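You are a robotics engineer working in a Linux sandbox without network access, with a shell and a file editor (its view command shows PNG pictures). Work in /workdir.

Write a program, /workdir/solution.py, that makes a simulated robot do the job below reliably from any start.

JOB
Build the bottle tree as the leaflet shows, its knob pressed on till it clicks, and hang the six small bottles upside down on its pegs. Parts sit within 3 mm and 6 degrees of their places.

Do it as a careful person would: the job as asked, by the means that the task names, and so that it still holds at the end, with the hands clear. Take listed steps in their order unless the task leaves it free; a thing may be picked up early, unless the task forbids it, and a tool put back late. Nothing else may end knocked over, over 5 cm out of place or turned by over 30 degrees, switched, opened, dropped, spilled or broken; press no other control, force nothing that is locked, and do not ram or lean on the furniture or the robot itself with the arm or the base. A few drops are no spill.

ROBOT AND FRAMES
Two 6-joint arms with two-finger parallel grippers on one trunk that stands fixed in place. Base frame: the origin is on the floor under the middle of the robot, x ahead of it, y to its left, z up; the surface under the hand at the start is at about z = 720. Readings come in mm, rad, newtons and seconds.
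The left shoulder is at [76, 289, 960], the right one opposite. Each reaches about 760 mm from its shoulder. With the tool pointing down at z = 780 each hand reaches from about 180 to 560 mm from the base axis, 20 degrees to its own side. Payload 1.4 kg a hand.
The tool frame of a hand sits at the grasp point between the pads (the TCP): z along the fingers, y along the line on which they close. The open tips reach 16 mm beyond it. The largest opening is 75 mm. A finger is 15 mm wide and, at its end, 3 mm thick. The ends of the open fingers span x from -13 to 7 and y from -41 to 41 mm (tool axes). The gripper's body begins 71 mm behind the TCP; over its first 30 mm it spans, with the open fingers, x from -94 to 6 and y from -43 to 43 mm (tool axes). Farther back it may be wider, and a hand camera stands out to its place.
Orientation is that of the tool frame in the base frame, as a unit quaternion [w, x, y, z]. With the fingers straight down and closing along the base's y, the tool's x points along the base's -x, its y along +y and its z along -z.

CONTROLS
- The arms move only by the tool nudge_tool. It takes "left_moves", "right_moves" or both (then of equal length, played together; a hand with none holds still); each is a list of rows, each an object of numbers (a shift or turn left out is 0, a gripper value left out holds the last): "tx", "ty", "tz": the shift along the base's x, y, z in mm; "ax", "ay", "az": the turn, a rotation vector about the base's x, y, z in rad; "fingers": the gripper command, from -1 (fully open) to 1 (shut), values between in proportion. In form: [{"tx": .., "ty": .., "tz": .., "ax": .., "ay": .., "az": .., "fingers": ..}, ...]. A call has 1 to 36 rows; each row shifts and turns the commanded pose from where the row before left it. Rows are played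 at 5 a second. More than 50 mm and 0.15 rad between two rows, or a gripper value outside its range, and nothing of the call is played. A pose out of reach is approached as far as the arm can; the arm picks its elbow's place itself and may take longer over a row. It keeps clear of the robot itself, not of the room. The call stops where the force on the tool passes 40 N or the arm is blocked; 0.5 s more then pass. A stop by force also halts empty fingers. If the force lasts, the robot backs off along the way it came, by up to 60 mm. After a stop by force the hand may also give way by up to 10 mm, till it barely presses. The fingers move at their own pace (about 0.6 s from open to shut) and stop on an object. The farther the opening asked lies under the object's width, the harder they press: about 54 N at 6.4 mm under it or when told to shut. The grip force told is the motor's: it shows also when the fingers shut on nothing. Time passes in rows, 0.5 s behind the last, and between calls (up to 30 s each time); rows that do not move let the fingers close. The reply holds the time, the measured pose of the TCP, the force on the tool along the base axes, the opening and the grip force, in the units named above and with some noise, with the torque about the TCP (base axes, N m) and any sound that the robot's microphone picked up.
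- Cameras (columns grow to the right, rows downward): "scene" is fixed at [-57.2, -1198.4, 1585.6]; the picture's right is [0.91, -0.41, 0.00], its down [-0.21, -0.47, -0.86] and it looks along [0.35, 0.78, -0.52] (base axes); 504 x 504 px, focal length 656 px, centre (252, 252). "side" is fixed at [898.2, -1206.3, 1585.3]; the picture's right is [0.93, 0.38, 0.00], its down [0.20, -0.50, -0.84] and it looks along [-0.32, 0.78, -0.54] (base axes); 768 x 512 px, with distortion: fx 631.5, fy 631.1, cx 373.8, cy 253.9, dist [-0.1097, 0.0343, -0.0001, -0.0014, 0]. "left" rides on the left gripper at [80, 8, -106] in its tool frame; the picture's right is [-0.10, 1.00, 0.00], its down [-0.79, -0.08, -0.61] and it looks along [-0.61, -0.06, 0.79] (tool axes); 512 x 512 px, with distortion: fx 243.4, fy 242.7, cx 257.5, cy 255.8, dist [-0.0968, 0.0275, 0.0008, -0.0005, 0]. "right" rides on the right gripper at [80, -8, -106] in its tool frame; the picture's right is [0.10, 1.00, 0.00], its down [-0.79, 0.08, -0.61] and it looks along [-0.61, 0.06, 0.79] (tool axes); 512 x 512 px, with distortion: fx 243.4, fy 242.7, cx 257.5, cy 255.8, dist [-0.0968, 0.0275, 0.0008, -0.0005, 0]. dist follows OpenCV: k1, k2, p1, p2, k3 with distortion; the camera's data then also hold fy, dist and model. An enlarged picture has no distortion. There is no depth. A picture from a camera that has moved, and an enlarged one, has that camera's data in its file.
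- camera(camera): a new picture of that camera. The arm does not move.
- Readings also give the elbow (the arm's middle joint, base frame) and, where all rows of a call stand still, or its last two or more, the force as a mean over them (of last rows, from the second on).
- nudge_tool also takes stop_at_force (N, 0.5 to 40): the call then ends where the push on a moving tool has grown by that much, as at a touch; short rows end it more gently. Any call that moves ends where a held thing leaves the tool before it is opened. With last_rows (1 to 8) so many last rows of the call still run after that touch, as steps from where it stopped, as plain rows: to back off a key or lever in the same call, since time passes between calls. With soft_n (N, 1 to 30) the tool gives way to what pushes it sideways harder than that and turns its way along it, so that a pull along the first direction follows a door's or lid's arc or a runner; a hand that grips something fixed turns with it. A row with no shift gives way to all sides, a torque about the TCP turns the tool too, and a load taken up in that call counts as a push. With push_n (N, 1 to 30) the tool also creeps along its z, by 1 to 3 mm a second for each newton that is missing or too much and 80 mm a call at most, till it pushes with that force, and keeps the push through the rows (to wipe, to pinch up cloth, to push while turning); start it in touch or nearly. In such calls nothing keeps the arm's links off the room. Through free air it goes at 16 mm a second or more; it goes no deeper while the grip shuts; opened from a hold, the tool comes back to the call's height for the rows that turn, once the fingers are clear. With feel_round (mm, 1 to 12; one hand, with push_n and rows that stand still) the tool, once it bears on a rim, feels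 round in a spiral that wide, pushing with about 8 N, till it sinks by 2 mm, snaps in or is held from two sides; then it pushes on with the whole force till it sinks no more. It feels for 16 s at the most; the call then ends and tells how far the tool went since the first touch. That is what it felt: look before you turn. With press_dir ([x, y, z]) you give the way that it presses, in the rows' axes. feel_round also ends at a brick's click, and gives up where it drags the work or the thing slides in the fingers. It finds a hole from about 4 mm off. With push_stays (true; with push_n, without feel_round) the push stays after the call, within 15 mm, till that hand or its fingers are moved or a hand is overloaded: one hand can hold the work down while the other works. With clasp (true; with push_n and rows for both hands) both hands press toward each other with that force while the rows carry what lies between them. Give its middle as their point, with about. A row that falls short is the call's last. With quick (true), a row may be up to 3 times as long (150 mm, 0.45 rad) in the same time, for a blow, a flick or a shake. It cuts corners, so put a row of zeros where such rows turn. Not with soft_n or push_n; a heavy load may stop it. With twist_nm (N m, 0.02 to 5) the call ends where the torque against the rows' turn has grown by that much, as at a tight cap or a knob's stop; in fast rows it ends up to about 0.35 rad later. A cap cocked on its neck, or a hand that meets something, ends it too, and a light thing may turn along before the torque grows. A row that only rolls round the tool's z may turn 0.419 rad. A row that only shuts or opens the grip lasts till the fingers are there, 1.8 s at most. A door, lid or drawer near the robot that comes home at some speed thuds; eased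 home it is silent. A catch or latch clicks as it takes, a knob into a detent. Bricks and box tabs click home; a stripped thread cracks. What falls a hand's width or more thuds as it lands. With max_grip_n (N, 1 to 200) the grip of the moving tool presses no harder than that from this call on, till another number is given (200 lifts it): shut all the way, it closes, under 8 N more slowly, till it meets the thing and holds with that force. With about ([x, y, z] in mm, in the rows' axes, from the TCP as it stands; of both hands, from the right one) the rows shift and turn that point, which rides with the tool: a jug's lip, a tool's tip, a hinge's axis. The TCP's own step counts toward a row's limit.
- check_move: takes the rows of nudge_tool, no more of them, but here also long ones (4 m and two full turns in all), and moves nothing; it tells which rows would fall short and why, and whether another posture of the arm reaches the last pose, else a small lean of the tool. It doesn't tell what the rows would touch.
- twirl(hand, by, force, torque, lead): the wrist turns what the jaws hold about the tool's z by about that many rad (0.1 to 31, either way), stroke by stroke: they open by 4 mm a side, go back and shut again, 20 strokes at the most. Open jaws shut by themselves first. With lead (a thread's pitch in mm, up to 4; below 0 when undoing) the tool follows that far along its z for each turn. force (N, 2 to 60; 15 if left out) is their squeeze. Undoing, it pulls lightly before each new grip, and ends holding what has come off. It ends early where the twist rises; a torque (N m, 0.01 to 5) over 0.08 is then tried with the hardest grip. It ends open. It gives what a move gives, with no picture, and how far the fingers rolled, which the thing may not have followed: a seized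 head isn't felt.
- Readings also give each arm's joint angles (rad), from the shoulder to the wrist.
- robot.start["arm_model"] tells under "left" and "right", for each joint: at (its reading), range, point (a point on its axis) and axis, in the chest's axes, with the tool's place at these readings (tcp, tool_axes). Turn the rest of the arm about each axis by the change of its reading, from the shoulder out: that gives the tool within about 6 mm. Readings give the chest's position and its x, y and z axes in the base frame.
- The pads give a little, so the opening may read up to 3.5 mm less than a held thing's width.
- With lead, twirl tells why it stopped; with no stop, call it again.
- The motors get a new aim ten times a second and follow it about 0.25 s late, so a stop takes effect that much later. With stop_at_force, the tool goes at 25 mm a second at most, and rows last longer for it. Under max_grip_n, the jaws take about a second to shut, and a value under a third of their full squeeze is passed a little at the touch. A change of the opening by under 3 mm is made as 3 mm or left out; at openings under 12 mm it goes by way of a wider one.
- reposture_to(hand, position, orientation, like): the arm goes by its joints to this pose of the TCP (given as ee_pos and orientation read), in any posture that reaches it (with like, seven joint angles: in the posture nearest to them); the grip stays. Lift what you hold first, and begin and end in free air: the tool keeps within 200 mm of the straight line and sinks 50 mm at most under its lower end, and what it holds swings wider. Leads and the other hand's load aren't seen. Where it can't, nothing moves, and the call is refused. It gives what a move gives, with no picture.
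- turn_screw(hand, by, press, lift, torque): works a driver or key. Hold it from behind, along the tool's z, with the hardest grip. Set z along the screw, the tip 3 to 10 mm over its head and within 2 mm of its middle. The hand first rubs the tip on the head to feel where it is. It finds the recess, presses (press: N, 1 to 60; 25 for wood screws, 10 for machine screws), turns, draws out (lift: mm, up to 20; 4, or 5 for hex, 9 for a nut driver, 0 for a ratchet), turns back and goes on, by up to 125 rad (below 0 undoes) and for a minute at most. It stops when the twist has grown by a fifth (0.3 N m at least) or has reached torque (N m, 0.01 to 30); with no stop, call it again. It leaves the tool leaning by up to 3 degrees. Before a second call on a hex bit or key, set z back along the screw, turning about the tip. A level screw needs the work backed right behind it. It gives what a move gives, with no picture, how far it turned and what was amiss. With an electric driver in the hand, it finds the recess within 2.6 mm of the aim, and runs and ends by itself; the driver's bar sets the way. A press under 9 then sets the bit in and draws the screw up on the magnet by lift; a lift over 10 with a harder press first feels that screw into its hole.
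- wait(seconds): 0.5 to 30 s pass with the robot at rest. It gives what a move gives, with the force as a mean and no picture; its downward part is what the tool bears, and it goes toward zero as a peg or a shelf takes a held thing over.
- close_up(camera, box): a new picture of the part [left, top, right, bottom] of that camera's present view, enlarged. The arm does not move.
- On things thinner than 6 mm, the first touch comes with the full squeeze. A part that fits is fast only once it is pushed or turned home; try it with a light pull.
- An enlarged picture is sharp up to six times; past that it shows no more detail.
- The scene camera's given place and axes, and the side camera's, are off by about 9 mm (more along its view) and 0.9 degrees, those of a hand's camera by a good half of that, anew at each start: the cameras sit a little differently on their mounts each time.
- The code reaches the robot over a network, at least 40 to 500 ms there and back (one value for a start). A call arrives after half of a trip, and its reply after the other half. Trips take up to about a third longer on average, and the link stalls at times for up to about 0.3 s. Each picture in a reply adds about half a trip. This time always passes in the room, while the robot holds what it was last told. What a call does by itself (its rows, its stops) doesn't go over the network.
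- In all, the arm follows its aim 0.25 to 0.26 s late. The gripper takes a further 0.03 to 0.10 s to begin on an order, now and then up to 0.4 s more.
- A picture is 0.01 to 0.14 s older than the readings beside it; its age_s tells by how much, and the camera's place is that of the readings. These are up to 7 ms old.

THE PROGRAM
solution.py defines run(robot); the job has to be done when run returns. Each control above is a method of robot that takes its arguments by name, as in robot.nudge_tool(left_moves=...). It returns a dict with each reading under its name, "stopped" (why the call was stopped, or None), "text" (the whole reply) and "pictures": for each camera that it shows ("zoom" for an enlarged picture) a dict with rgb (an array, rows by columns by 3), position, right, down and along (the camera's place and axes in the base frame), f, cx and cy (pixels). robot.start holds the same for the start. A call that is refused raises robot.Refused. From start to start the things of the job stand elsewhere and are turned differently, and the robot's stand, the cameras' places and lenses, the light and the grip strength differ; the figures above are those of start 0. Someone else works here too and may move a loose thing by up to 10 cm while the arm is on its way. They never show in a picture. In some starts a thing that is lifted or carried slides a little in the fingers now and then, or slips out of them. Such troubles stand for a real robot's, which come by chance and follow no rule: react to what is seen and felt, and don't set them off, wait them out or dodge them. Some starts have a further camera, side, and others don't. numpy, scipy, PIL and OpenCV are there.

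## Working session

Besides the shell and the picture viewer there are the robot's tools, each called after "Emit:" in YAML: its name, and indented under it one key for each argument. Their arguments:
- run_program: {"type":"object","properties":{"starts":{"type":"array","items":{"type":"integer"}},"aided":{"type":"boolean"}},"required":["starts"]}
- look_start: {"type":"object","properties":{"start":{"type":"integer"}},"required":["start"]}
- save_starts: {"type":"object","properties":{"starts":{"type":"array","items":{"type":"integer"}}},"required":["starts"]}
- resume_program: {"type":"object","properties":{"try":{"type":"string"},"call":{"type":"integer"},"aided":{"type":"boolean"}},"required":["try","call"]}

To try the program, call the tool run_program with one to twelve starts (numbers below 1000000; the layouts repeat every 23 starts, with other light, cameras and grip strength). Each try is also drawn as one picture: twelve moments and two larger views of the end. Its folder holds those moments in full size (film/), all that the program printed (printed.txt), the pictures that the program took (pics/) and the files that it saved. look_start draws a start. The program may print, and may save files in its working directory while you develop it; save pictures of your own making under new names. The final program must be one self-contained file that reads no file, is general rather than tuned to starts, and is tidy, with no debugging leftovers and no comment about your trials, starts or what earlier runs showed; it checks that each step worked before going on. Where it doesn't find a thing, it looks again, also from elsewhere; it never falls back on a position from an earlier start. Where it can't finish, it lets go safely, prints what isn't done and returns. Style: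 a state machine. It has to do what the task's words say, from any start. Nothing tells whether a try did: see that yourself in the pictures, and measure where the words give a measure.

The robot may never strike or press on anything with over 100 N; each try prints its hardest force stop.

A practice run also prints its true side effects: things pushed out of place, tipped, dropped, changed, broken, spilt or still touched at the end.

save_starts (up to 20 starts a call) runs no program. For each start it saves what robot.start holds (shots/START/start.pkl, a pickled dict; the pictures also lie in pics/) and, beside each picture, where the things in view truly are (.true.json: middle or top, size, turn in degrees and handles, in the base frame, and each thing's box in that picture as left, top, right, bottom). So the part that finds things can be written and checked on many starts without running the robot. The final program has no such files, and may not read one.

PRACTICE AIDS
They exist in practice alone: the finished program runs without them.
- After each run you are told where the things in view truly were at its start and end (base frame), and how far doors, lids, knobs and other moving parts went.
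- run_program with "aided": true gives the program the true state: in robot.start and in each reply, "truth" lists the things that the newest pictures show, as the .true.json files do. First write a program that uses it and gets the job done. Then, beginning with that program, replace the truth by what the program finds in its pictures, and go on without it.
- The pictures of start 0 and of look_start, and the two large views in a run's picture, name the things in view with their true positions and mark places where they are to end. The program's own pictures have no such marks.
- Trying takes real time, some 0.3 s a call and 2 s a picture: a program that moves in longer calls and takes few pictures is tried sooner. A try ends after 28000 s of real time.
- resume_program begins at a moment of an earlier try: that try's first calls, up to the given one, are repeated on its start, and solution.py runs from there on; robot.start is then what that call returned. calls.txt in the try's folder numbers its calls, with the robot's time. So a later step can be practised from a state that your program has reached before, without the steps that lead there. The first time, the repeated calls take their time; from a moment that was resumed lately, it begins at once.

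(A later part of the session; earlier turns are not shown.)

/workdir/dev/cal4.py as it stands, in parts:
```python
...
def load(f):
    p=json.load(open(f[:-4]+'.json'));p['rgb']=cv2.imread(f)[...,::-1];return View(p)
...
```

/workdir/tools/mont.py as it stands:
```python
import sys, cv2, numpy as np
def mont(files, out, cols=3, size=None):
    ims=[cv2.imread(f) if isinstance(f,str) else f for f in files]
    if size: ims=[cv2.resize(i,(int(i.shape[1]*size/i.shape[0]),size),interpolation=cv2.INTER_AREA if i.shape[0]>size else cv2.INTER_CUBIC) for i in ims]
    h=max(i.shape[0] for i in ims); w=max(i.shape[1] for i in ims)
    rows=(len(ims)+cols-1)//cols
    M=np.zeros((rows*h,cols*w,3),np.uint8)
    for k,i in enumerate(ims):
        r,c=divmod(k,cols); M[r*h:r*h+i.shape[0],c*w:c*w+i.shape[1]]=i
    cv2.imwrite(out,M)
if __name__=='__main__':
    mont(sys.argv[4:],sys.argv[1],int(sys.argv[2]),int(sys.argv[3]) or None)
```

Emit:
run_program:
  starts: [46,47,48,49,50,51,52,53,54,55,56,57]
  aided: true

```text
start 46: the program ran to its end; ended at 11 s after 8 calls; force stops 0; side effects: none; picture: runs/009_start46/film.png
truly, at the start (base frame, mm): bottle tree foot middle [429.0, -71.0, 785.0], turned -94.0 degrees; upper tier middle [678.0, 439.0, 768.0], turned 0.0 degrees; draining peg middle [327.0, 248.0, 785.0], turned -89.0 degrees; small sauce bottle middle [641.0, -126.0, 800.0], turned 43.0 degrees; draining peg middle [377.0, 249.0, 785.0], turned -89.0 degrees; small sauce bottle middle [473.0, -391.0, 800.0], turned 170.0 degrees; draining peg middle [328.0, 198.0, 785.0], turned -89.0 degrees; small sauce bottle middle [674.0, -347.0, 800.0], turned 139.0 degrees; draining peg middle [378.0, 199.0, 785.0], turned -89.0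 degrees; small sauce bottle middle [395.0, -287.0, 800.0], turned 154.0 degrees; draining peg middle [329.0, 148.0, 785.0], turned -89.0 degrees; small sauce bottle middle [489.0, -278.0, 800.0], turned -141.0 degrees; draining peg middle [379.0, 149.0, 785.0], turned -89.0 degrees; small sauce bottle middle [618.0, -531.0, 800.0], turned 17.0 degrees; top knob middle [648.0, 152.0, 738.0], turned 50.0 degrees; peg holder middle [353.0, 199.0, 740.0], turned -89.0 degrees
truly, at the end (base frame, mm): bottle tree foot middle [429.0, -71.0, 785.0], turned -94.0 degrees; upper tier middle [678.0, 439.0, 768.0], turned 0.0 degrees; draining peg middle [327.0, 248.0, 785.0], turned -89.0 degrees; small sauce bottle middle [641.0, -126.0, 800.0], turned 43.0 degrees; draining peg middle [377.0, 249.0, 785.0], turned -89.0 degrees; small sauce bottle middle [473.0, -391.0, 800.0], turned 170.0 degrees; draining peg middle [328.0, 198.0, 785.0], turned -89.0 degrees; small sauce bottle middle [674.0, -347.0, 800.0], turned 139.0 degrees; draining peg middle [378.0, 199.0, 785.0], turned -89.0 degrees; small sauce bottle middle [395.0, -287.0, 800.0], turned 154.0 degrees; draining peg middle [329.0, 148.0, 785.0], turned -89.0 degrees; small sauce bottle middle [489.0, -278.0, 800.0], turned -141.0 degrees; draining peg middle [379.0, 149.0, 785.0], turned -89.0 degrees; small sauce bottle middle [618.0, -531.0, 800.0], turned 17.0 degrees; top knob middle [648.0, 152.0, 738.0], turned 50.0 degrees; peg holder middle [353.0, 199.0, 740.0], turned -89.0 degrees

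start 47: the program ran to its end; ended at 11 s after 8 calls; force stops 0; side effects: none; picture: runs/009_start47/film.png
truly, at the start (base frame, mm): bottle tree foot middle [547.0, -56.0, 785.0], turned 90.0 degrees; upper tier middle [639.0, 173.0, 768.0], turned 108.0 degrees; draining peg middle [465.0, 271.0, 785.0], turned -102.0 degrees; small sauce bottle middle [345.0, -59.0, 800.0], turned -162.0 degrees; draining peg middle [514.0, 261.0, 785.0], turned -102.0 degrees; small sauce bottle middle [399.0, -533.0, 800.0], turned 71.0 degrees; draining peg middle [455.0, 222.0, 785.0], turned -102.0 degrees; small sauce bottle middle [452.0, -385.0, 800.0], turned 167.0 degrees; draining peg middle [504.0, 212.0, 785.0], turned -102.0 degrees; small sauce bottle middle [430.0, -263.0, 800.0], turned 73.0 degrees; draining peg middle [445.0, 173.0, 785.0], turned -102.0 degrees; small sauce bottle middle [542.0, -286.0, 800.0], turned 50.0 degrees; draining peg middle [494.0, 163.0, 785.0], turned -102.0 degrees; small sauce bottle middle [599.0, -397.0, 800.0], turned 123.0 degrees; top knob middle [674.0, 311.0, 738.0], turned 89.0 degrees; peg holder middle [480.0, 217.0, 740.0], turned -102.0 degrees
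truly, at the end (base frame, mm): bottle tree foot middle [547.0, -56.0, 785.0], turned 90.0 degrees; upper tier middle [639.0, 173.0, 768.0], turned 108.0 degrees; draining peg middle [465.0, 271.0, 785.0], turned -102.0 degrees; small sauce bottle middle [345.0, -59.0, 800.0], turned -162.0 degrees; draining peg middle [514.0, 261.0, 785.0], turned -102.0 degrees; small sauce bottle middle [399.0, -533.0, 800.0], turned 71.0 degrees; draining peg middle [455.0, 222.0, 785.0], turned -102.0 degrees; small sauce bottle middle [452.0, -385.0, 800.0], turned 167.0 degrees; draining peg middle [504.0, 212.0, 785.0], turned -102.0 degrees; small sauce bottle middle [430.0, -263.0, 800.0], turned 73.0 degrees; draining peg middle [445.0, 173.0, 785.0], turned -102.0 degrees; small sauce bottle middle [542.0, -286.0, 800.0], turned 50.0 degrees; draining peg middle [494.0, 163.0, 785.0], turned -102.0 degrees; small sauce bottle middle [599.0, -397.0, 800.0], turned 123.0 degrees; top knob middle [674.0, 311.0, 738.0], turned 89.0 degrees; peg holder middle [480.0, 217.0, 740.0], turned -102.0 degrees

start 48: the program ran to its end; ended at 10 s after 8 calls; force stops 0; side effects: none; picture: runs/009_start48/film.png
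truly, at the start (base frame, mm): bottle tree foot middle [586.0, -45.0, 785.0], turned 168.0 degrees; upper tier middle [365.0, -33.0, 768.0], turned 102.0 degrees; draining peg middle [472.0, 308.0, 785.0], turned -103.0 degrees; small sauce bottle middle [485.0, -313.0, 800.0], turned 109.0 degrees; draining peg middle [521.0, 297.0, 785.0], turned -103.0 degrees; small sauce bottle middle [456.0, -589.0, 800.0], turned 156.0 degrees; draining peg middle [460.0, 260.0, 785.0], turned -103.0 degrees; small sauce bottle middle [685.0, -328.0, 800.0], turned 96.0 degrees; draining peg middle [509.0, 248.0, 785.0], turned -103.0 degrees; small sauce bottle middle [624.0, -432.0, 800.0], turned 141.0 degrees; draining peg middle [449.0, 211.0, 785.0], turned -103.0 degrees; small sauce bottle middle [493.0, -415.0, 800.0], turned -84.0 degrees; draining peg middle [497.0, 199.0, 785.0], turned -103.0 degrees; small sauce bottle middle [365.0, -469.0, 800.0], turned -11.0 degrees; top knob middle [665.0, 277.0, 738.0], turned -75.0 degrees; peg holder middle [485.0, 254.0, 740.0], turned -103.0 degrees
truly, at the end (base frame, mm): bottle tree foot middle [586.0, -45.0, 785.0], turned 168.0 degrees; upper tier middle [365.0, -33.0, 768.0], turned 102.0 degrees; draining peg middle [472.0, 308.0, 785.0], turned -103.0 degrees; small sauce bottle middle [485.0, -313.0, 800.0], turned 109.0 degrees; draining peg middle [521.0, 297.0, 785.0], turned -103.0 degrees; small sauce bottle middle [456.0, -589.0, 800.0], turned 156.0 degrees; draining peg middle [460.0, 260.0, 785.0], turned -103.0 degrees; small sauce bottle middle [685.0, -328.0, 800.0], turned 96.0 degrees; draining peg middle [509.0, 248.0, 785.0], turned -103.0 degrees; small sauce bottle middle [624.0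, -432.0, 800.0], turned 141.0 degrees; draining peg middle [449.0, 211.0, 785.0], turned -103.0 degrees; small sauce bottle middle [493.0, -415.0, 800.0], turned -84.0 degrees; draining peg middle [497.0, 199.0, 785.0], turned -103.0 degrees; small sauce bottle middle [365.0, -469.0, 800.0], turned -11.0 degrees; top knob middle [665.0, 277.0, 738.0], turned -75.0 degrees; peg holder middle [485.0, 254.0, 740.0], turned -103.0 degrees

start 49: the program ran to its end; ended at 8 s after 8 calls; force stops 0; side effects: none; picture: runs/009_start49/film.png
truly, at the start (base frame, mm): bottle tree foot middle [486.0, -38.0, 785.0], turned -76.0 degrees; upper tier middle [511.0, 234.0, 768.0], turned 91.0 degrees; draining peg middle [314.0, 294.0, 785.0], turned -74.0 degrees; small sauce bottle middle [689.0, -48.0, 800.0], turned 110.0 degrees; draining peg middle [363.0, 308.0, 785.0], turned -74.0 degrees; small sauce bottle middle [514.0, -353.0, 800.0], turned -100.0 degrees; draining peg middle [328.0, 246.0, 785.0], turned -74.0 degrees; small sauce bottle middle [445.0, -242.0, 800.0], turned -170.0 degrees; draining peg middle [376.0, 260.0, 785.0], turned -74.0 degrees; small sauce bottle middle [606.0, -252.0, 800.0], turned 68.0 degrees; draining peg middle [341.0, 198.0, 785.0], turned -74.0 degrees; small sauce bottle middle [702.0, -352.0, 800.0], turned 122.0 degrees; draining peg middle [390.0, 211.0, 785.0], turned -74.0 degrees; small sauce bottle middle [573.0, -487.0, 800.0], turned 158.0 degrees; top knob middle [537.0, 425.0, 738.0], turned -136.0 degrees; peg holder middle [352.0, 253.0, 740.0], turned -74.0 degrees
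truly, at the end (base frame, mm): bottle tree foot middle [486.0, -38.0, 785.0], turned -76.0 degrees; upper tier middle [511.0, 234.0, 768.0], turned 91.0 degrees; draining peg middle [314.0, 294.0, 785.0], turned -74.0 degrees; small sauce bottle middle [689.0, -48.0, 800.0], turned 110.0 degrees; draining peg middle [363.0, 308.0, 785.0], turned -74.0 degrees; small sauce bottle middle [514.0, -353.0, 800.0], turned -100.0 degrees; draining peg middle [328.0, 246.0, 785.0], turned -74.0 degrees; small sauce bottle middle [445.0, -242.0, 800.0], turned -170.0 degrees; draining peg middle [376.0, 260.0, 785.0], turned -74.0 degrees; small sauce bottle middle [606.0, -252.0, 800.0], turned 68.0 degrees; draining peg middle [341.0, 198.0, 785.0], turned -74.0 degrees; small sauce bottle middle [702.0, -352.0, 800.0], turned 122.0 degrees; draining peg middle [390.0, 211.0, 785.0], turned -74.0 degrees; small sauce bottle middle [573.0, -487.0, 800.0], turned 158.0 degrees; top knob middle [537.0, 425.0, 738.0], turned -136.0 degrees; peg holder middle [352.0, 253.0, 740.0], turned -74.0 degrees

start 50: the program ran to its end; ended at 8 s after 8 calls; force stops 0; side effects: none; picture: runs/009_start50/film.png
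truly, at the start (base frame, mm): bottle tree foot middle [453.0, -14.0, 785.0], turned -179.0 degrees; upper tier middle [487.0, 266.0, 768.0], turned 165.0 degrees; draining peg middle [306.0, 266.0, 785.0], turned -95.0 degrees; small sauce bottle middle [466.0, -332.0, 800.0], turned -110.0 degrees; draining peg middle [356.0, 261.0, 785.0], turned -95.0 degrees; small sauce bottle middle [765.0, -338.0, 800.0], turned 100.0 degrees; draining peg middle [301.0, 216.0, 785.0], turned -95.0 degrees; small sauce bottle middle [382.0, -416.0, 800.0], turned -43.0 degrees; draining peg middle [351.0, 211.0, 785.0], turned -95.0 degrees; small sauce bottle middle [588.0, -209.0, 800.0], turned 56.0 degrees; draining peg middle [297.0, 166.0, 785.0], turned -95.0 degrees; small sauce bottle middle [740.0, -215.0, 800.0], turned -85.0 degrees; draining peg middle [347.0, 161.0, 785.0], turned -95.0 degrees; small sauce bottle middle [486.0, -470.0, 800.0], turned 96.0 degrees; top knob middle [532.0, 381.0, 738.0], turned 101.0 degrees; peg holder middle [326.0, 213.0, 740.0], turned -95.0 degrees
truly, at the end (base frame, mm): bottle tree foot middle [453.0, -14.0, 785.0], turned -179.0 degrees; upper tier middle [487.0, 266.0, 768.0], turned 165.0 degrees; draining peg middle [306.0, 266.0, 785.0], turned -95.0 degrees; small sauce bottle middle [466.0, -332.0, 800.0], turned -110.0 degrees; draining peg middle [356.0, 261.0, 785.0], turned -95.0 degrees; small sauce bottle middle [765.0, -338.0, 800.0], turned 100.0 degrees; draining peg middle [301.0, 216.0, 785.0], turned -95.0 degrees; small sauce bottle middle [382.0, -416.0, 800.0], turned -43.0 degrees; draining peg middle [351.0, 211.0, 785.0], turned -95.0 degrees; small sauce bottle middle [588.0, -209.0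, 800.0], turned 56.0 degrees; draining peg middle [297.0, 166.0, 785.0], turned -95.0 degrees; small sauce bottle middle [740.0, -215.0, 800.0], turned -85.0 degrees; draining peg middle [347.0, 161.0, 785.0], turned -95.0 degrees; small sauce bottle middle [486.0, -470.0, 800.0], turned 96.0 degrees; top knob middle [532.0, 381.0, 738.0], turned 101.0 degrees; peg holder middle [326.0, 213.0, 740.0], turned -95.0 degrees

start 51: the program ran to its end; ended at 8 s after 8 calls; force stops 0; side effects: none; picture: runs/009_start51/film.png
truly, at the start (base frame, mm): bottle tree foot middle [427.0, 4.0, 785.0], turned -105.0 degrees; upper tier middle [523.0, 480.0, 768.0], turned -37.0 degrees; draining peg middle [465.0, 330.0, 785.0], turned -94.0 degrees; small sauce bottle middle [756.0, 5.0, 800.0], turned -163.0 degrees; draining peg middle [515.0, 327.0, 785.0], turned -94.0 degrees; small sauce bottle middle [572.0, -244.0, 800.0], turned 0.0 degrees; draining peg middle [462.0, 280.0, 785.0], turned -94.0 degrees; small sauce bottle middle [697.0, -210.0, 800.0], turned 130.0 degrees; draining peg middle [512.0, 277.0, 785.0], turned -94.0 degrees; small sauce bottle middle [441.0, -259.0, 800.0], turned 14.0 degrees; draining peg middle [459.0, 230.0, 785.0], turned -94.0 degrees; small sauce bottle middle [685.0, -420.0, 800.0], turned -83.0 degrees; draining peg middle [509.0, 227.0, 785.0], turned -94.0 degrees; small sauce bottle middle [545.0, -389.0, 800.0], turned -107.0 degrees; top knob middle [398.0, 482.0, 738.0], turned -113.0 degrees; peg holder middle [487.0, 278.0, 740.0], turned -94.0 degrees
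truly, at the end (base frame, mm): bottle tree foot middle [427.0, 4.0, 785.0], turned -105.0 degrees; upper tier middle [523.0, 480.0, 768.0], turned -37.0 degrees; draining peg middle [465.0, 330.0, 785.0], turned -94.0 degrees; small sauce bottle middle [756.0, 5.0, 800.0], turned -163.0 degrees; draining peg middle [515.0, 327.0, 785.0], turned -94.0 degrees; small sauce bottle middle [572.0, -244.0, 800.0], turned 0.0 degrees; draining peg middle [462.0, 280.0, 785.0], turned -94.0 degrees; small sauce bottle middle [697.0, -210.0, 800.0], turned 130.0 degrees; draining peg middle [512.0, 277.0, 785.0], turned -94.0 degrees; small sauce bottle middle [441.0, -259.0, 800.0], turned 14.0 degrees; draining peg middle [459.0, 230.0, 785.0], turned -94.0 degrees; small sauce bottle middle [685.0, -420.0, 800.0], turned -83.0 degrees; draining peg middle [509.0, 227.0, 785.0], turned -94.0 degrees; small sauce bottle middle [545.0, -389.0, 800.0], turned -107.0 degrees; top knob middle [398.0, 482.0, 738.0], turned -113.0 degrees; peg holder middle [487.0, 278.0, 740.0], turned -94.0 degrees

start 52: the program ran to its end; ended at 9 s after 8 calls; force stops 0; side effects: none; picture: runs/009_start52/film.png
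truly, at the start (base frame, mm): bottle tree foot middle [501.0, 58.0, 785.0], turned 87.0 degrees; upper tier middle [581.0, 342.0, 768.0], turned -8.0 degrees; draining peg middle [399.0, 347.0, 785.0], turned -71.0 degrees; small sauce bottle middle [497.0, -144.0, 800.0], turned -127.0 degrees; draining peg middle [447.0, 363.0, 785.0], turned -71.0 degrees; small sauce bottle middle [510.0, -298.0, 800.0], turned -24.0 degrees; draining peg middle [415.0, 300.0, 785.0], turned -71.0 degrees; small sauce bottle middle [691.0, -73.0, 800.0], turned 151.0 degrees; draining peg middle [463.0, 316.0, 785.0], turned -71.0 degrees; small sauce bottle middle [522.0, -405.0, 800.0], turned 79.0 degrees; draining peg middle [431.0, 252.0, 785.0], turned -71.0 degrees; small sauce bottle middle [420.0, -413.0, 800.0], turned -111.0 degrees; draining peg middle [479.0, 268.0, 785.0], turned -71.0 degrees; small sauce bottle middle [684.0, -288.0, 800.0], turned 50.0 degrees; top knob middle [494.0, 512.0, 738.0], turned -105.0 degrees; peg holder middle [439.0, 308.0, 740.0], turned -71.0 degrees
truly, at the end (base frame, mm): bottle tree foot middle [501.0, 58.0, 785.0], turned 87.0 degrees; upper tier middle [581.0, 342.0, 768.0], turned -8.0 degrees; draining peg middle [399.0, 347.0, 785.0], turned -71.0 degrees; small sauce bottle middle [497.0, -144.0, 800.0], turned -127.0 degrees; draining peg middle [447.0, 363.0, 785.0], turned -71.0 degrees; small sauce bottle middle [510.0, -298.0, 800.0], turned -24.0 degrees; draining peg middle [415.0, 300.0, 785.0], turned -71.0 degrees; small sauce bottle middle [691.0, -73.0, 800.0], turned 151.0 degrees; draining peg middle [463.0, 316.0, 785.0], turned -71.0 degrees; small sauce bottle middle [522.0, -405.0, 800.0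], turned 79.0 degrees; draining peg middle [431.0, 252.0, 785.0], turned -71.0 degrees; small sauce bottle middle [420.0, -413.0, 800.0], turned -111.0 degrees; draining peg middle [479.0, 268.0, 785.0], turned -71.0 degrees; small sauce bottle middle [684.0, -288.0, 800.0], turned 50.0 degrees; top knob middle [494.0, 512.0, 738.0], turned -105.0 degrees; peg holder middle [439.0, 308.0, 740.0], turned -71.0 degrees

start 53: the program ran to its end; ended at 8 s after 8 calls; force stops 0; side effects: none; picture: runs/009_start53/film.png
truly, at the start (base frame, mm): bottle tree foot middle [470.0, -71.0, 785.0], turned -74.0 degrees; upper tier middle [379.0, 384.0, 768.0], turned 93.0 degrees; draining peg middle [342.0, 263.0, 785.0], turned -111.0 degrees; small sauce bottle middle [485.0, -379.0, 800.0], turned 113.0 degrees; draining peg middle [389.0, 245.0, 785.0], turned -111.0 degrees; small sauce bottle middle [375.0, -481.0, 800.0], turned 78.0 degrees; draining peg middle [324.0, 216.0, 785.0], turned -111.0 degrees; small sauce bottle middle [576.0, -449.0, 800.0], turned -94.0 degrees; draining peg middle [371.0, 198.0, 785.0], turned -111.0 degrees; small sauce bottle middle [679.0, -94.0, 800.0], turned -112.0 degrees; draining peg middle [306.0, 169.0, 785.0], turned -111.0 degrees; small sauce bottle middle [636.0, -300.0, 800.0], turned 98.0 degrees; draining peg middle [353.0, 151.0, 785.0], turned -111.0 degrees; small sauce bottle middle [464.0, -297.0, 800.0], turned -160.0 degrees; top knob middle [621.0, 335.0, 738.0], turned 11.0 degrees; peg holder middle [347.0, 207.0, 740.0], turned -111.0 degrees
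truly, at the end (base frame, mm): bottle tree foot middle [470.0, -71.0, 785.0], turned -74.0 degrees; upper tier middle [379.0, 384.0, 768.0], turned 93.0 degrees; draining peg middle [342.0, 263.0, 785.0], turned -111.0 degrees; small sauce bottle middle [485.0, -379.0, 800.0], turned 113.0 degrees; draining peg middle [389.0, 245.0, 785.0], turned -111.0 degrees; small sauce bottle middle [375.0, -481.0, 800.0], turned 78.0 degrees; draining peg middle [324.0, 216.0, 785.0], turned -111.0 degrees; small sauce bottle middle [576.0, -449.0, 800.0], turned -94.0 degrees; draining peg middle [371.0, 198.0, 785.0], turned -111.0 degrees; small sauce bottle middle [679.0, -94.0, 800.0], turned -112.0 degrees; draining peg middle [306.0, 169.0, 785.0], turned -111.0 degrees; small sauce bottle middle [636.0, -300.0, 800.0], turned 98.0 degrees; draining peg middle [353.0, 151.0, 785.0], turned -111.0 degrees; small sauce bottle middle [464.0, -297.0, 800.0], turned -160.0 degrees; top knob middle [621.0, 335.0, 738.0], turned 11.0 degrees; peg holder middle [347.0, 207.0, 740.0], turned -111.0 degrees

start 54: the program ran to its end; ended at 10 s after 8 calls; force stops 0; side effects: none; picture: runs/009_start54/film.png
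truly, at the start (base frame, mm): bottle tree foot middle [537.0, -128.0, 785.0], turned -93.0 degrees; upper tier middle [613.0, 333.0, 768.0], turned 11.0 degrees; draining peg middle [448.0, 193.0, 785.0], turned -121.0 degrees; small sauce bottle middle [498.0, -357.0, 800.0], turned 171.0 degrees; draining peg middle [491.0, 167.0, 785.0], turned -121.0 degrees; small sauce bottle middle [488.0, -513.0, 800.0], turned 96.0 degrees; draining peg middle [423.0, 150.0, 785.0], turned -121.0 degrees; small sauce bottle middle [412.0, -607.0, 800.0], turned -74.0 degrees; draining peg middle [466.0, 124.0, 785.0], turned -121.0 degrees; small sauce bottle middle [650.0, -345.0, 800.0], turned 139.0 degrees; draining peg middle [397.0, 107.0, 785.0], turned -121.0 degrees; small sauce bottle middle [592.0, -573.0, 800.0], turned 115.0 degrees; draining peg middle [440.0, 81.0, 785.0], turned -121.0 degrees; small sauce bottle middle [398.0, -507.0, 800.0], turned 71.0 degrees; top knob middle [601.0, 116.0, 738.0], turned -1.0 degrees; peg holder middle [444.0, 137.0, 740.0], turned -121.0 degrees
truly, at the end (base frame, mm): bottle tree foot middle [537.0, -128.0, 785.0], turned -93.0 degrees; upper tier middle [613.0, 333.0, 768.0], turned 11.0 degrees; draining peg middle [448.0, 193.0, 785.0], turned -121.0 degrees; small sauce bottle middle [498.0, -357.0, 800.0], turned 171.0 degrees; draining peg middle [491.0, 167.0, 785.0], turned -121.0 degrees; small sauce bottle middle [488.0, -513.0, 800.0], turned 96.0 degrees; draining peg middle [423.0, 150.0, 785.0], turned -121.0 degrees; small sauce bottle middle [412.0, -607.0, 800.0], turned -74.0 degrees; draining peg middle [466.0, 124.0, 785.0], turned -121.0 degrees; small sauce bottle middle [650.0, -345.0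, 800.0], turned 139.0 degrees; draining peg middle [397.0, 107.0, 785.0], turned -121.0 degrees; small sauce bottle middle [592.0, -573.0, 800.0], turned 115.0 degrees; draining peg middle [440.0, 81.0, 785.0], turned -121.0 degrees; small sauce bottle middle [398.0, -507.0, 800.0], turned 71.0 degrees; top knob middle [601.0, 116.0, 738.0], turned -1.0 degrees; peg holder middle [444.0, 137.0, 740.0], turned -121.0 degrees

start 55: the program ran to its end; ended at 10 s after 8 calls; force stops 0; side effects: none; picture: runs/009_start55/film.png
truly, at the start (base frame, mm): bottle tree foot middle [398.0, 158.0, 785.0], turned -83.0 degrees; upper tier middle [566.0, 381.0, 768.0], turned 99.0 degrees; draining peg middle [300.0, 470.0, 785.0], turned -84.0 degrees; small sauce bottle middle [453.0, -161.0, 800.0], turned -139.0 degrees; draining peg middle [350.0, 475.0, 785.0], turned -84.0 degrees; small sauce bottle middle [678.0, 89.0, 800.0], turned 88.0 degrees; draining peg middle [305.0, 420.0, 785.0], turned -84.0 degrees; small sauce bottle middle [380.0, -49.0, 800.0], turned 114.0 degrees; draining peg middle [355.0, 426.0, 785.0], turned -84.0 degrees; small sauce bottle middle [624.0, -288.0, 800.0], turned 148.0 degrees; draining peg middle [311.0, 371.0, 785.0], turned -84.0 degrees; small sauce bottle middle [567.0, -50.0, 800.0], turned -125.0 degrees; draining peg middle [361.0, 376.0, 785.0], turned -84.0 degrees; small sauce bottle middle [664.0, -187.0, 800.0], turned 85.0 degrees; top knob middle [502.0, 575.0, 738.0], turned 123.0 degrees; peg holder middle [330.0, 423.0, 740.0], turned -84.0 degrees
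truly, at the end (base frame, mm): bottle tree foot middle [398.0, 158.0, 785.0], turned -83.0 degrees; upper tier middle [566.0, 381.0, 768.0], turned 99.0 degrees; draining peg middle [300.0, 470.0, 785.0], turned -84.0 degrees; small sauce bottle middle [453.0, -161.0, 800.0], turned -139.0 degrees; draining peg middle [350.0, 475.0, 785.0], turned -84.0 degrees; small sauce bottle middle [678.0, 89.0, 800.0], turned 88.0 degrees; draining peg middle [305.0, 420.0, 785.0], turned -84.0 degrees; small sauce bottle middle [380.0, -49.0, 800.0], turned 114.0 degrees; draining peg middle [355.0, 426.0, 785.0], turned -84.0 degrees; small sauce bottle middle [624.0, -288.0, 800.0], turned 148.0 degrees; draining peg middle [311.0, 371.0, 785.0], turned -84.0 degrees; small sauce bottle middle [567.0, -50.0, 800.0], turned -125.0 degrees; draining peg middle [361.0, 376.0, 785.0], turned -84.0 degrees; small sauce bottle middle [664.0, -187.0, 800.0], turned 85.0 degrees; top knob middle [502.0, 575.0, 738.0], turned 123.0 degrees; peg holder middle [330.0, 423.0, 740.0], turned -84.0 degrees

start 56: the program ran to its end; ended at 8 s after 8 calls; force stops 0; side effects: none; picture: runs/009_start56/film.png
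truly, at the start (base frame, mm): bottle tree foot middle [447.0, -109.0, 785.0], turned -5.0 degrees; upper tier middle [612.0, 94.0, 768.0], turned 158.0 degrees; draining peg middle [423.0, 208.0, 785.0], turned -74.0 degrees; small sauce bottle middle [332.0, -421.0, 800.0], turned -155.0 degrees; draining peg middle [471.0, 223.0, 785.0], turned -74.0 degrees; small sauce bottle middle [435.0, -519.0, 800.0], turned 71.0 degrees; draining peg middle [437.0, 161.0, 785.0], turned -74.0 degrees; small sauce bottle middle [285.0, -648.0, 800.0], turned -85.0 degrees; draining peg middle [485.0, 175.0, 785.0], turned -74.0 degrees; small sauce bottle middle [312.0, -511.0, 800.0], turned 21.0 degrees; draining peg middle [451.0, 113.0, 785.0], turned -74.0 degrees; small sauce bottle middle [451.0, -398.0, 800.0], turned -144.0 degrees; draining peg middle [499.0, 127.0, 785.0], turned -74.0 degrees; small sauce bottle middle [648.0, -364.0, 800.0], turned -145.0 degrees; top knob middle [608.0, 216.0, 738.0], turned -112.0 degrees; peg holder middle [461.0, 168.0, 740.0], turned -74.0 degrees
truly, at the end (base frame, mm): bottle tree foot middle [447.0, -109.0, 785.0], turned -5.0 degrees; upper tier middle [612.0, 94.0, 768.0], turned 158.0 degrees; draining peg middle [423.0, 208.0, 785.0], turned -74.0 degrees; small sauce bottle middle [332.0, -421.0, 800.0], turned -155.0 degrees; draining peg middle [471.0, 223.0, 785.0], turned -74.0 degrees; small sauce bottle middle [435.0, -519.0, 800.0], turned 71.0 degrees; draining peg middle [437.0, 161.0, 785.0], turned -74.0 degrees; small sauce bottle middle [285.0, -648.0, 800.0], turned -85.0 degrees; draining peg middle [485.0, 175.0, 785.0], turned -74.0 degrees; small sauce bottle middle [312.0, -511.0,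 800.0], turned 21.0 degrees; draining peg middle [451.0, 113.0, 785.0], turned -74.0 degrees; small sauce bottle middle [451.0, -398.0, 800.0], turned -144.0 degrees; draining peg middle [499.0, 127.0, 785.0], turned -74.0 degrees; small sauce bottle middle [648.0, -364.0, 800.0], turned -145.0 degrees; top knob middle [608.0, 216.0, 738.0], turned -112.0 degrees; peg holder middle [461.0, 168.0, 740.0], turned -74.0 degrees

start 57: the program ran to its end; ended at 10 s after 8 calls; force stops 0; side effects: none; picture: runs/009_start57/film.png
truly, at the start (base frame, mm): bottle tree foot middle [598.0, -88.0, 785.0], turned 86.0 degrees; upper tier middle [674.0, 160.0, 768.0], turned -140.0 degrees; draining peg middle [468.0, 215.0, 785.0], turned -78.0 degrees; small sauce bottle middle [420.0, -286.0, 800.0], turned 172.0 degrees; draining peg middle [517.0, 225.0, 785.0], turned -78.0 degrees; small sauce bottle middle [393.0, -96.0, 800.0], turned 107.0 degrees; draining peg middle [478.0, 166.0, 785.0], turned -78.0 degrees; small sauce bottle middle [500.0, -311.0, 800.0], turned 55.0 degrees; draining peg middle [527.0, 176.0, 785.0], turned -78.0 degrees; small sauce bottle middle [441.0, -502.0, 800.0], turned 121.0 degrees; draining peg middle [488.0, 117.0, 785.0], turned -78.0 degrees; small sauce bottle middle [699.0, -285.0, 800.0], turned 53.0 degrees; draining peg middle [537.0, 128.0, 785.0], turned -78.0 degrees; small sauce bottle middle [632.0, -408.0, 800.0], turned -172.0 degrees; top knob middle [638.0, 279.0, 738.0], turned -157.0 degrees; peg holder middle [503.0, 171.0, 740.0], turned -78.0 degrees
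truly, at the end (base frame, mm): bottle tree foot middle [598.0, -88.0, 785.0], turned 86.0 degrees; upper tier middle [674.0, 160.0, 768.0], turned -140.0 degrees; draining peg middle [468.0, 215.0, 785.0], turned -78.0 degrees; small sauce bottle middle [420.0, -286.0, 800.0], turned 172.0 degrees; draining peg middle [517.0, 225.0, 785.0], turned -78.0 degrees; small sauce bottle middle [393.0, -96.0, 800.0], turned 107.0 degrees; draining peg middle [478.0, 166.0, 785.0], turned -78.0 degrees; small sauce bottle middle [500.0, -311.0, 800.0], turned 55.0 degrees; draining peg middle [527.0, 176.0, 785.0], turned -78.0 degrees; small sauce bottle middle [441.0, -502.0, 800.0], turned 121.0 degrees; draining peg middle [488.0, 117.0, 785.0], turned -78.0 degrees; small sauce bottle middle [699.0, -285.0, 800.0], turned 53.0 degrees; draining peg middle [537.0, 128.0, 785.0], turned -78.0 degrees; small sauce bottle middle [632.0, -408.0, 800.0], turned -172.0 degrees; top knob middle [638.0, 279.0, 738.0], turned -157.0 degrees; peg holder middle [503.0, 171.0, 740.0], turned -78.0 degrees
```

```bash
cd /workdir; ls -la --time-style=full-iso runs/*/log.pkl
```

```text
-rw-r--r-- 1 agent agent 26926626 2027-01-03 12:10:29.167523989 +0000 runs/006_start4/log.pkl
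-rw-r--r-- 1 agent agent  7500119 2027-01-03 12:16:26.907539077 +0000 runs/007_start0/log.pkl
-rw-r--r-- 1 agent agent 22222769 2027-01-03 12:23:34.979557133 +0000 runs/008_start16/log.pkl
-rw-r--r-- 1 agent agent  8635196 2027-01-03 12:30:47.319575368 +0000 runs/009_start46/log.pkl
-rw-r--r-- 1 agent agent  8635177 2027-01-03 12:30:18.375574147 +0000 runs/009_start47/log.pkl
-rw-r--r-- 1 agent agent  8635200 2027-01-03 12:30:15.567574029 +0000 runs/009_start48/log.pkl
-rw-r--r-- 1 agent agent  8635180 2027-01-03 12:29:46.047572784 +0000 runs/009_start49/log.pkl
-rw-r--r-- 1 agent agent  8635188 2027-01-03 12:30:42.735575175 +0000 runs/009_start50/log.pkl
-rw-r--r-- 1 agent agent  8635185 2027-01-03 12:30:15.959574045 +0000 runs/009_start51/log.pkl
-rw-r--r-- 1 agent agent  8635185 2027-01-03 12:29:48.643572893 +0000 runs/009_start52/log.pkl
-rw-r--r-- 1 agent agent  8635200 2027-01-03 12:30:42.987575185 +0000 runs/009_start53/log.pkl
-rw-r--r-- 1 agent agent  8635189 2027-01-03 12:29:48.631572893 +0000 runs/009_start54/log.pkl
-rw-r--r-- 1 agent agent  8635181 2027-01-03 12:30:46.003575313 +0000 runs/009_start55/log.pkl
-rw-r--r-- 1 agent agent  8635190 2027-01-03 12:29:45.251572750 +0000 runs/009_start56/log.pkl
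-rw-r--r-- 1 agent agent  8635195 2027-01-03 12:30:18.187574139 +0000 runs/009_start57/log.pkl
```

```bash
cd /workdir && python - <<'EOF'
import pickle,sys
sys.path[:0]=['tools']
from mont import mont
import numpy as np
for k,ss in enumerate((range(46,52),range(52,58))):
    ims=[]
    for s in ss:
        L=pickle.load(open(f'runs/009_start{s}/log.pkl','rb'))
        print(s,[l[0] for l in L])
        ims+=[np.ascontiguousarray(l[1]['rgb'][::-1,::-1,::-1]) for l in L[1:5]]+[np.ascontiguousarray(L[5][1]['rgb'][...,::-1])]
    mont(ims,f'tmp/m{k+1}.png',5,330)
EOF
```

```text
46 ['start', 'left', 'right', 'left', 'right', 'scene', 'side']
47 ['start', 'left', 'right', 'left', 'right', 'scene', 'side']
48 ['start', 'left', 'right', 'left', 'right', 'scene', 'side']
49 ['start', 'left', 'right', 'left', 'right', 'scene', 'side']
50 ['start', 'left', 'right', 'left', 'right', 'scene', 'side']
51 ['start', 'left', 'right', 'left', 'right', 'scene', 'side']
52 ['start', 'left', 'right', 'left', 'right', 'scene', 'side']
53 ['start', 'left', 'right', 'left', 'right', 'scene', 'side']
54 ['start', 'left', 'right', 'left', 'right', 'scene', 'side']
55 ['start', 'left', 'right', 'left', 'right', 'scene', 'side']
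56 ['start', 'left', 'right', 'left', 'right', 'scene', 'side']
57 ['start', 'left', 'right', 'left', 'right', 'scene', 'side']
```

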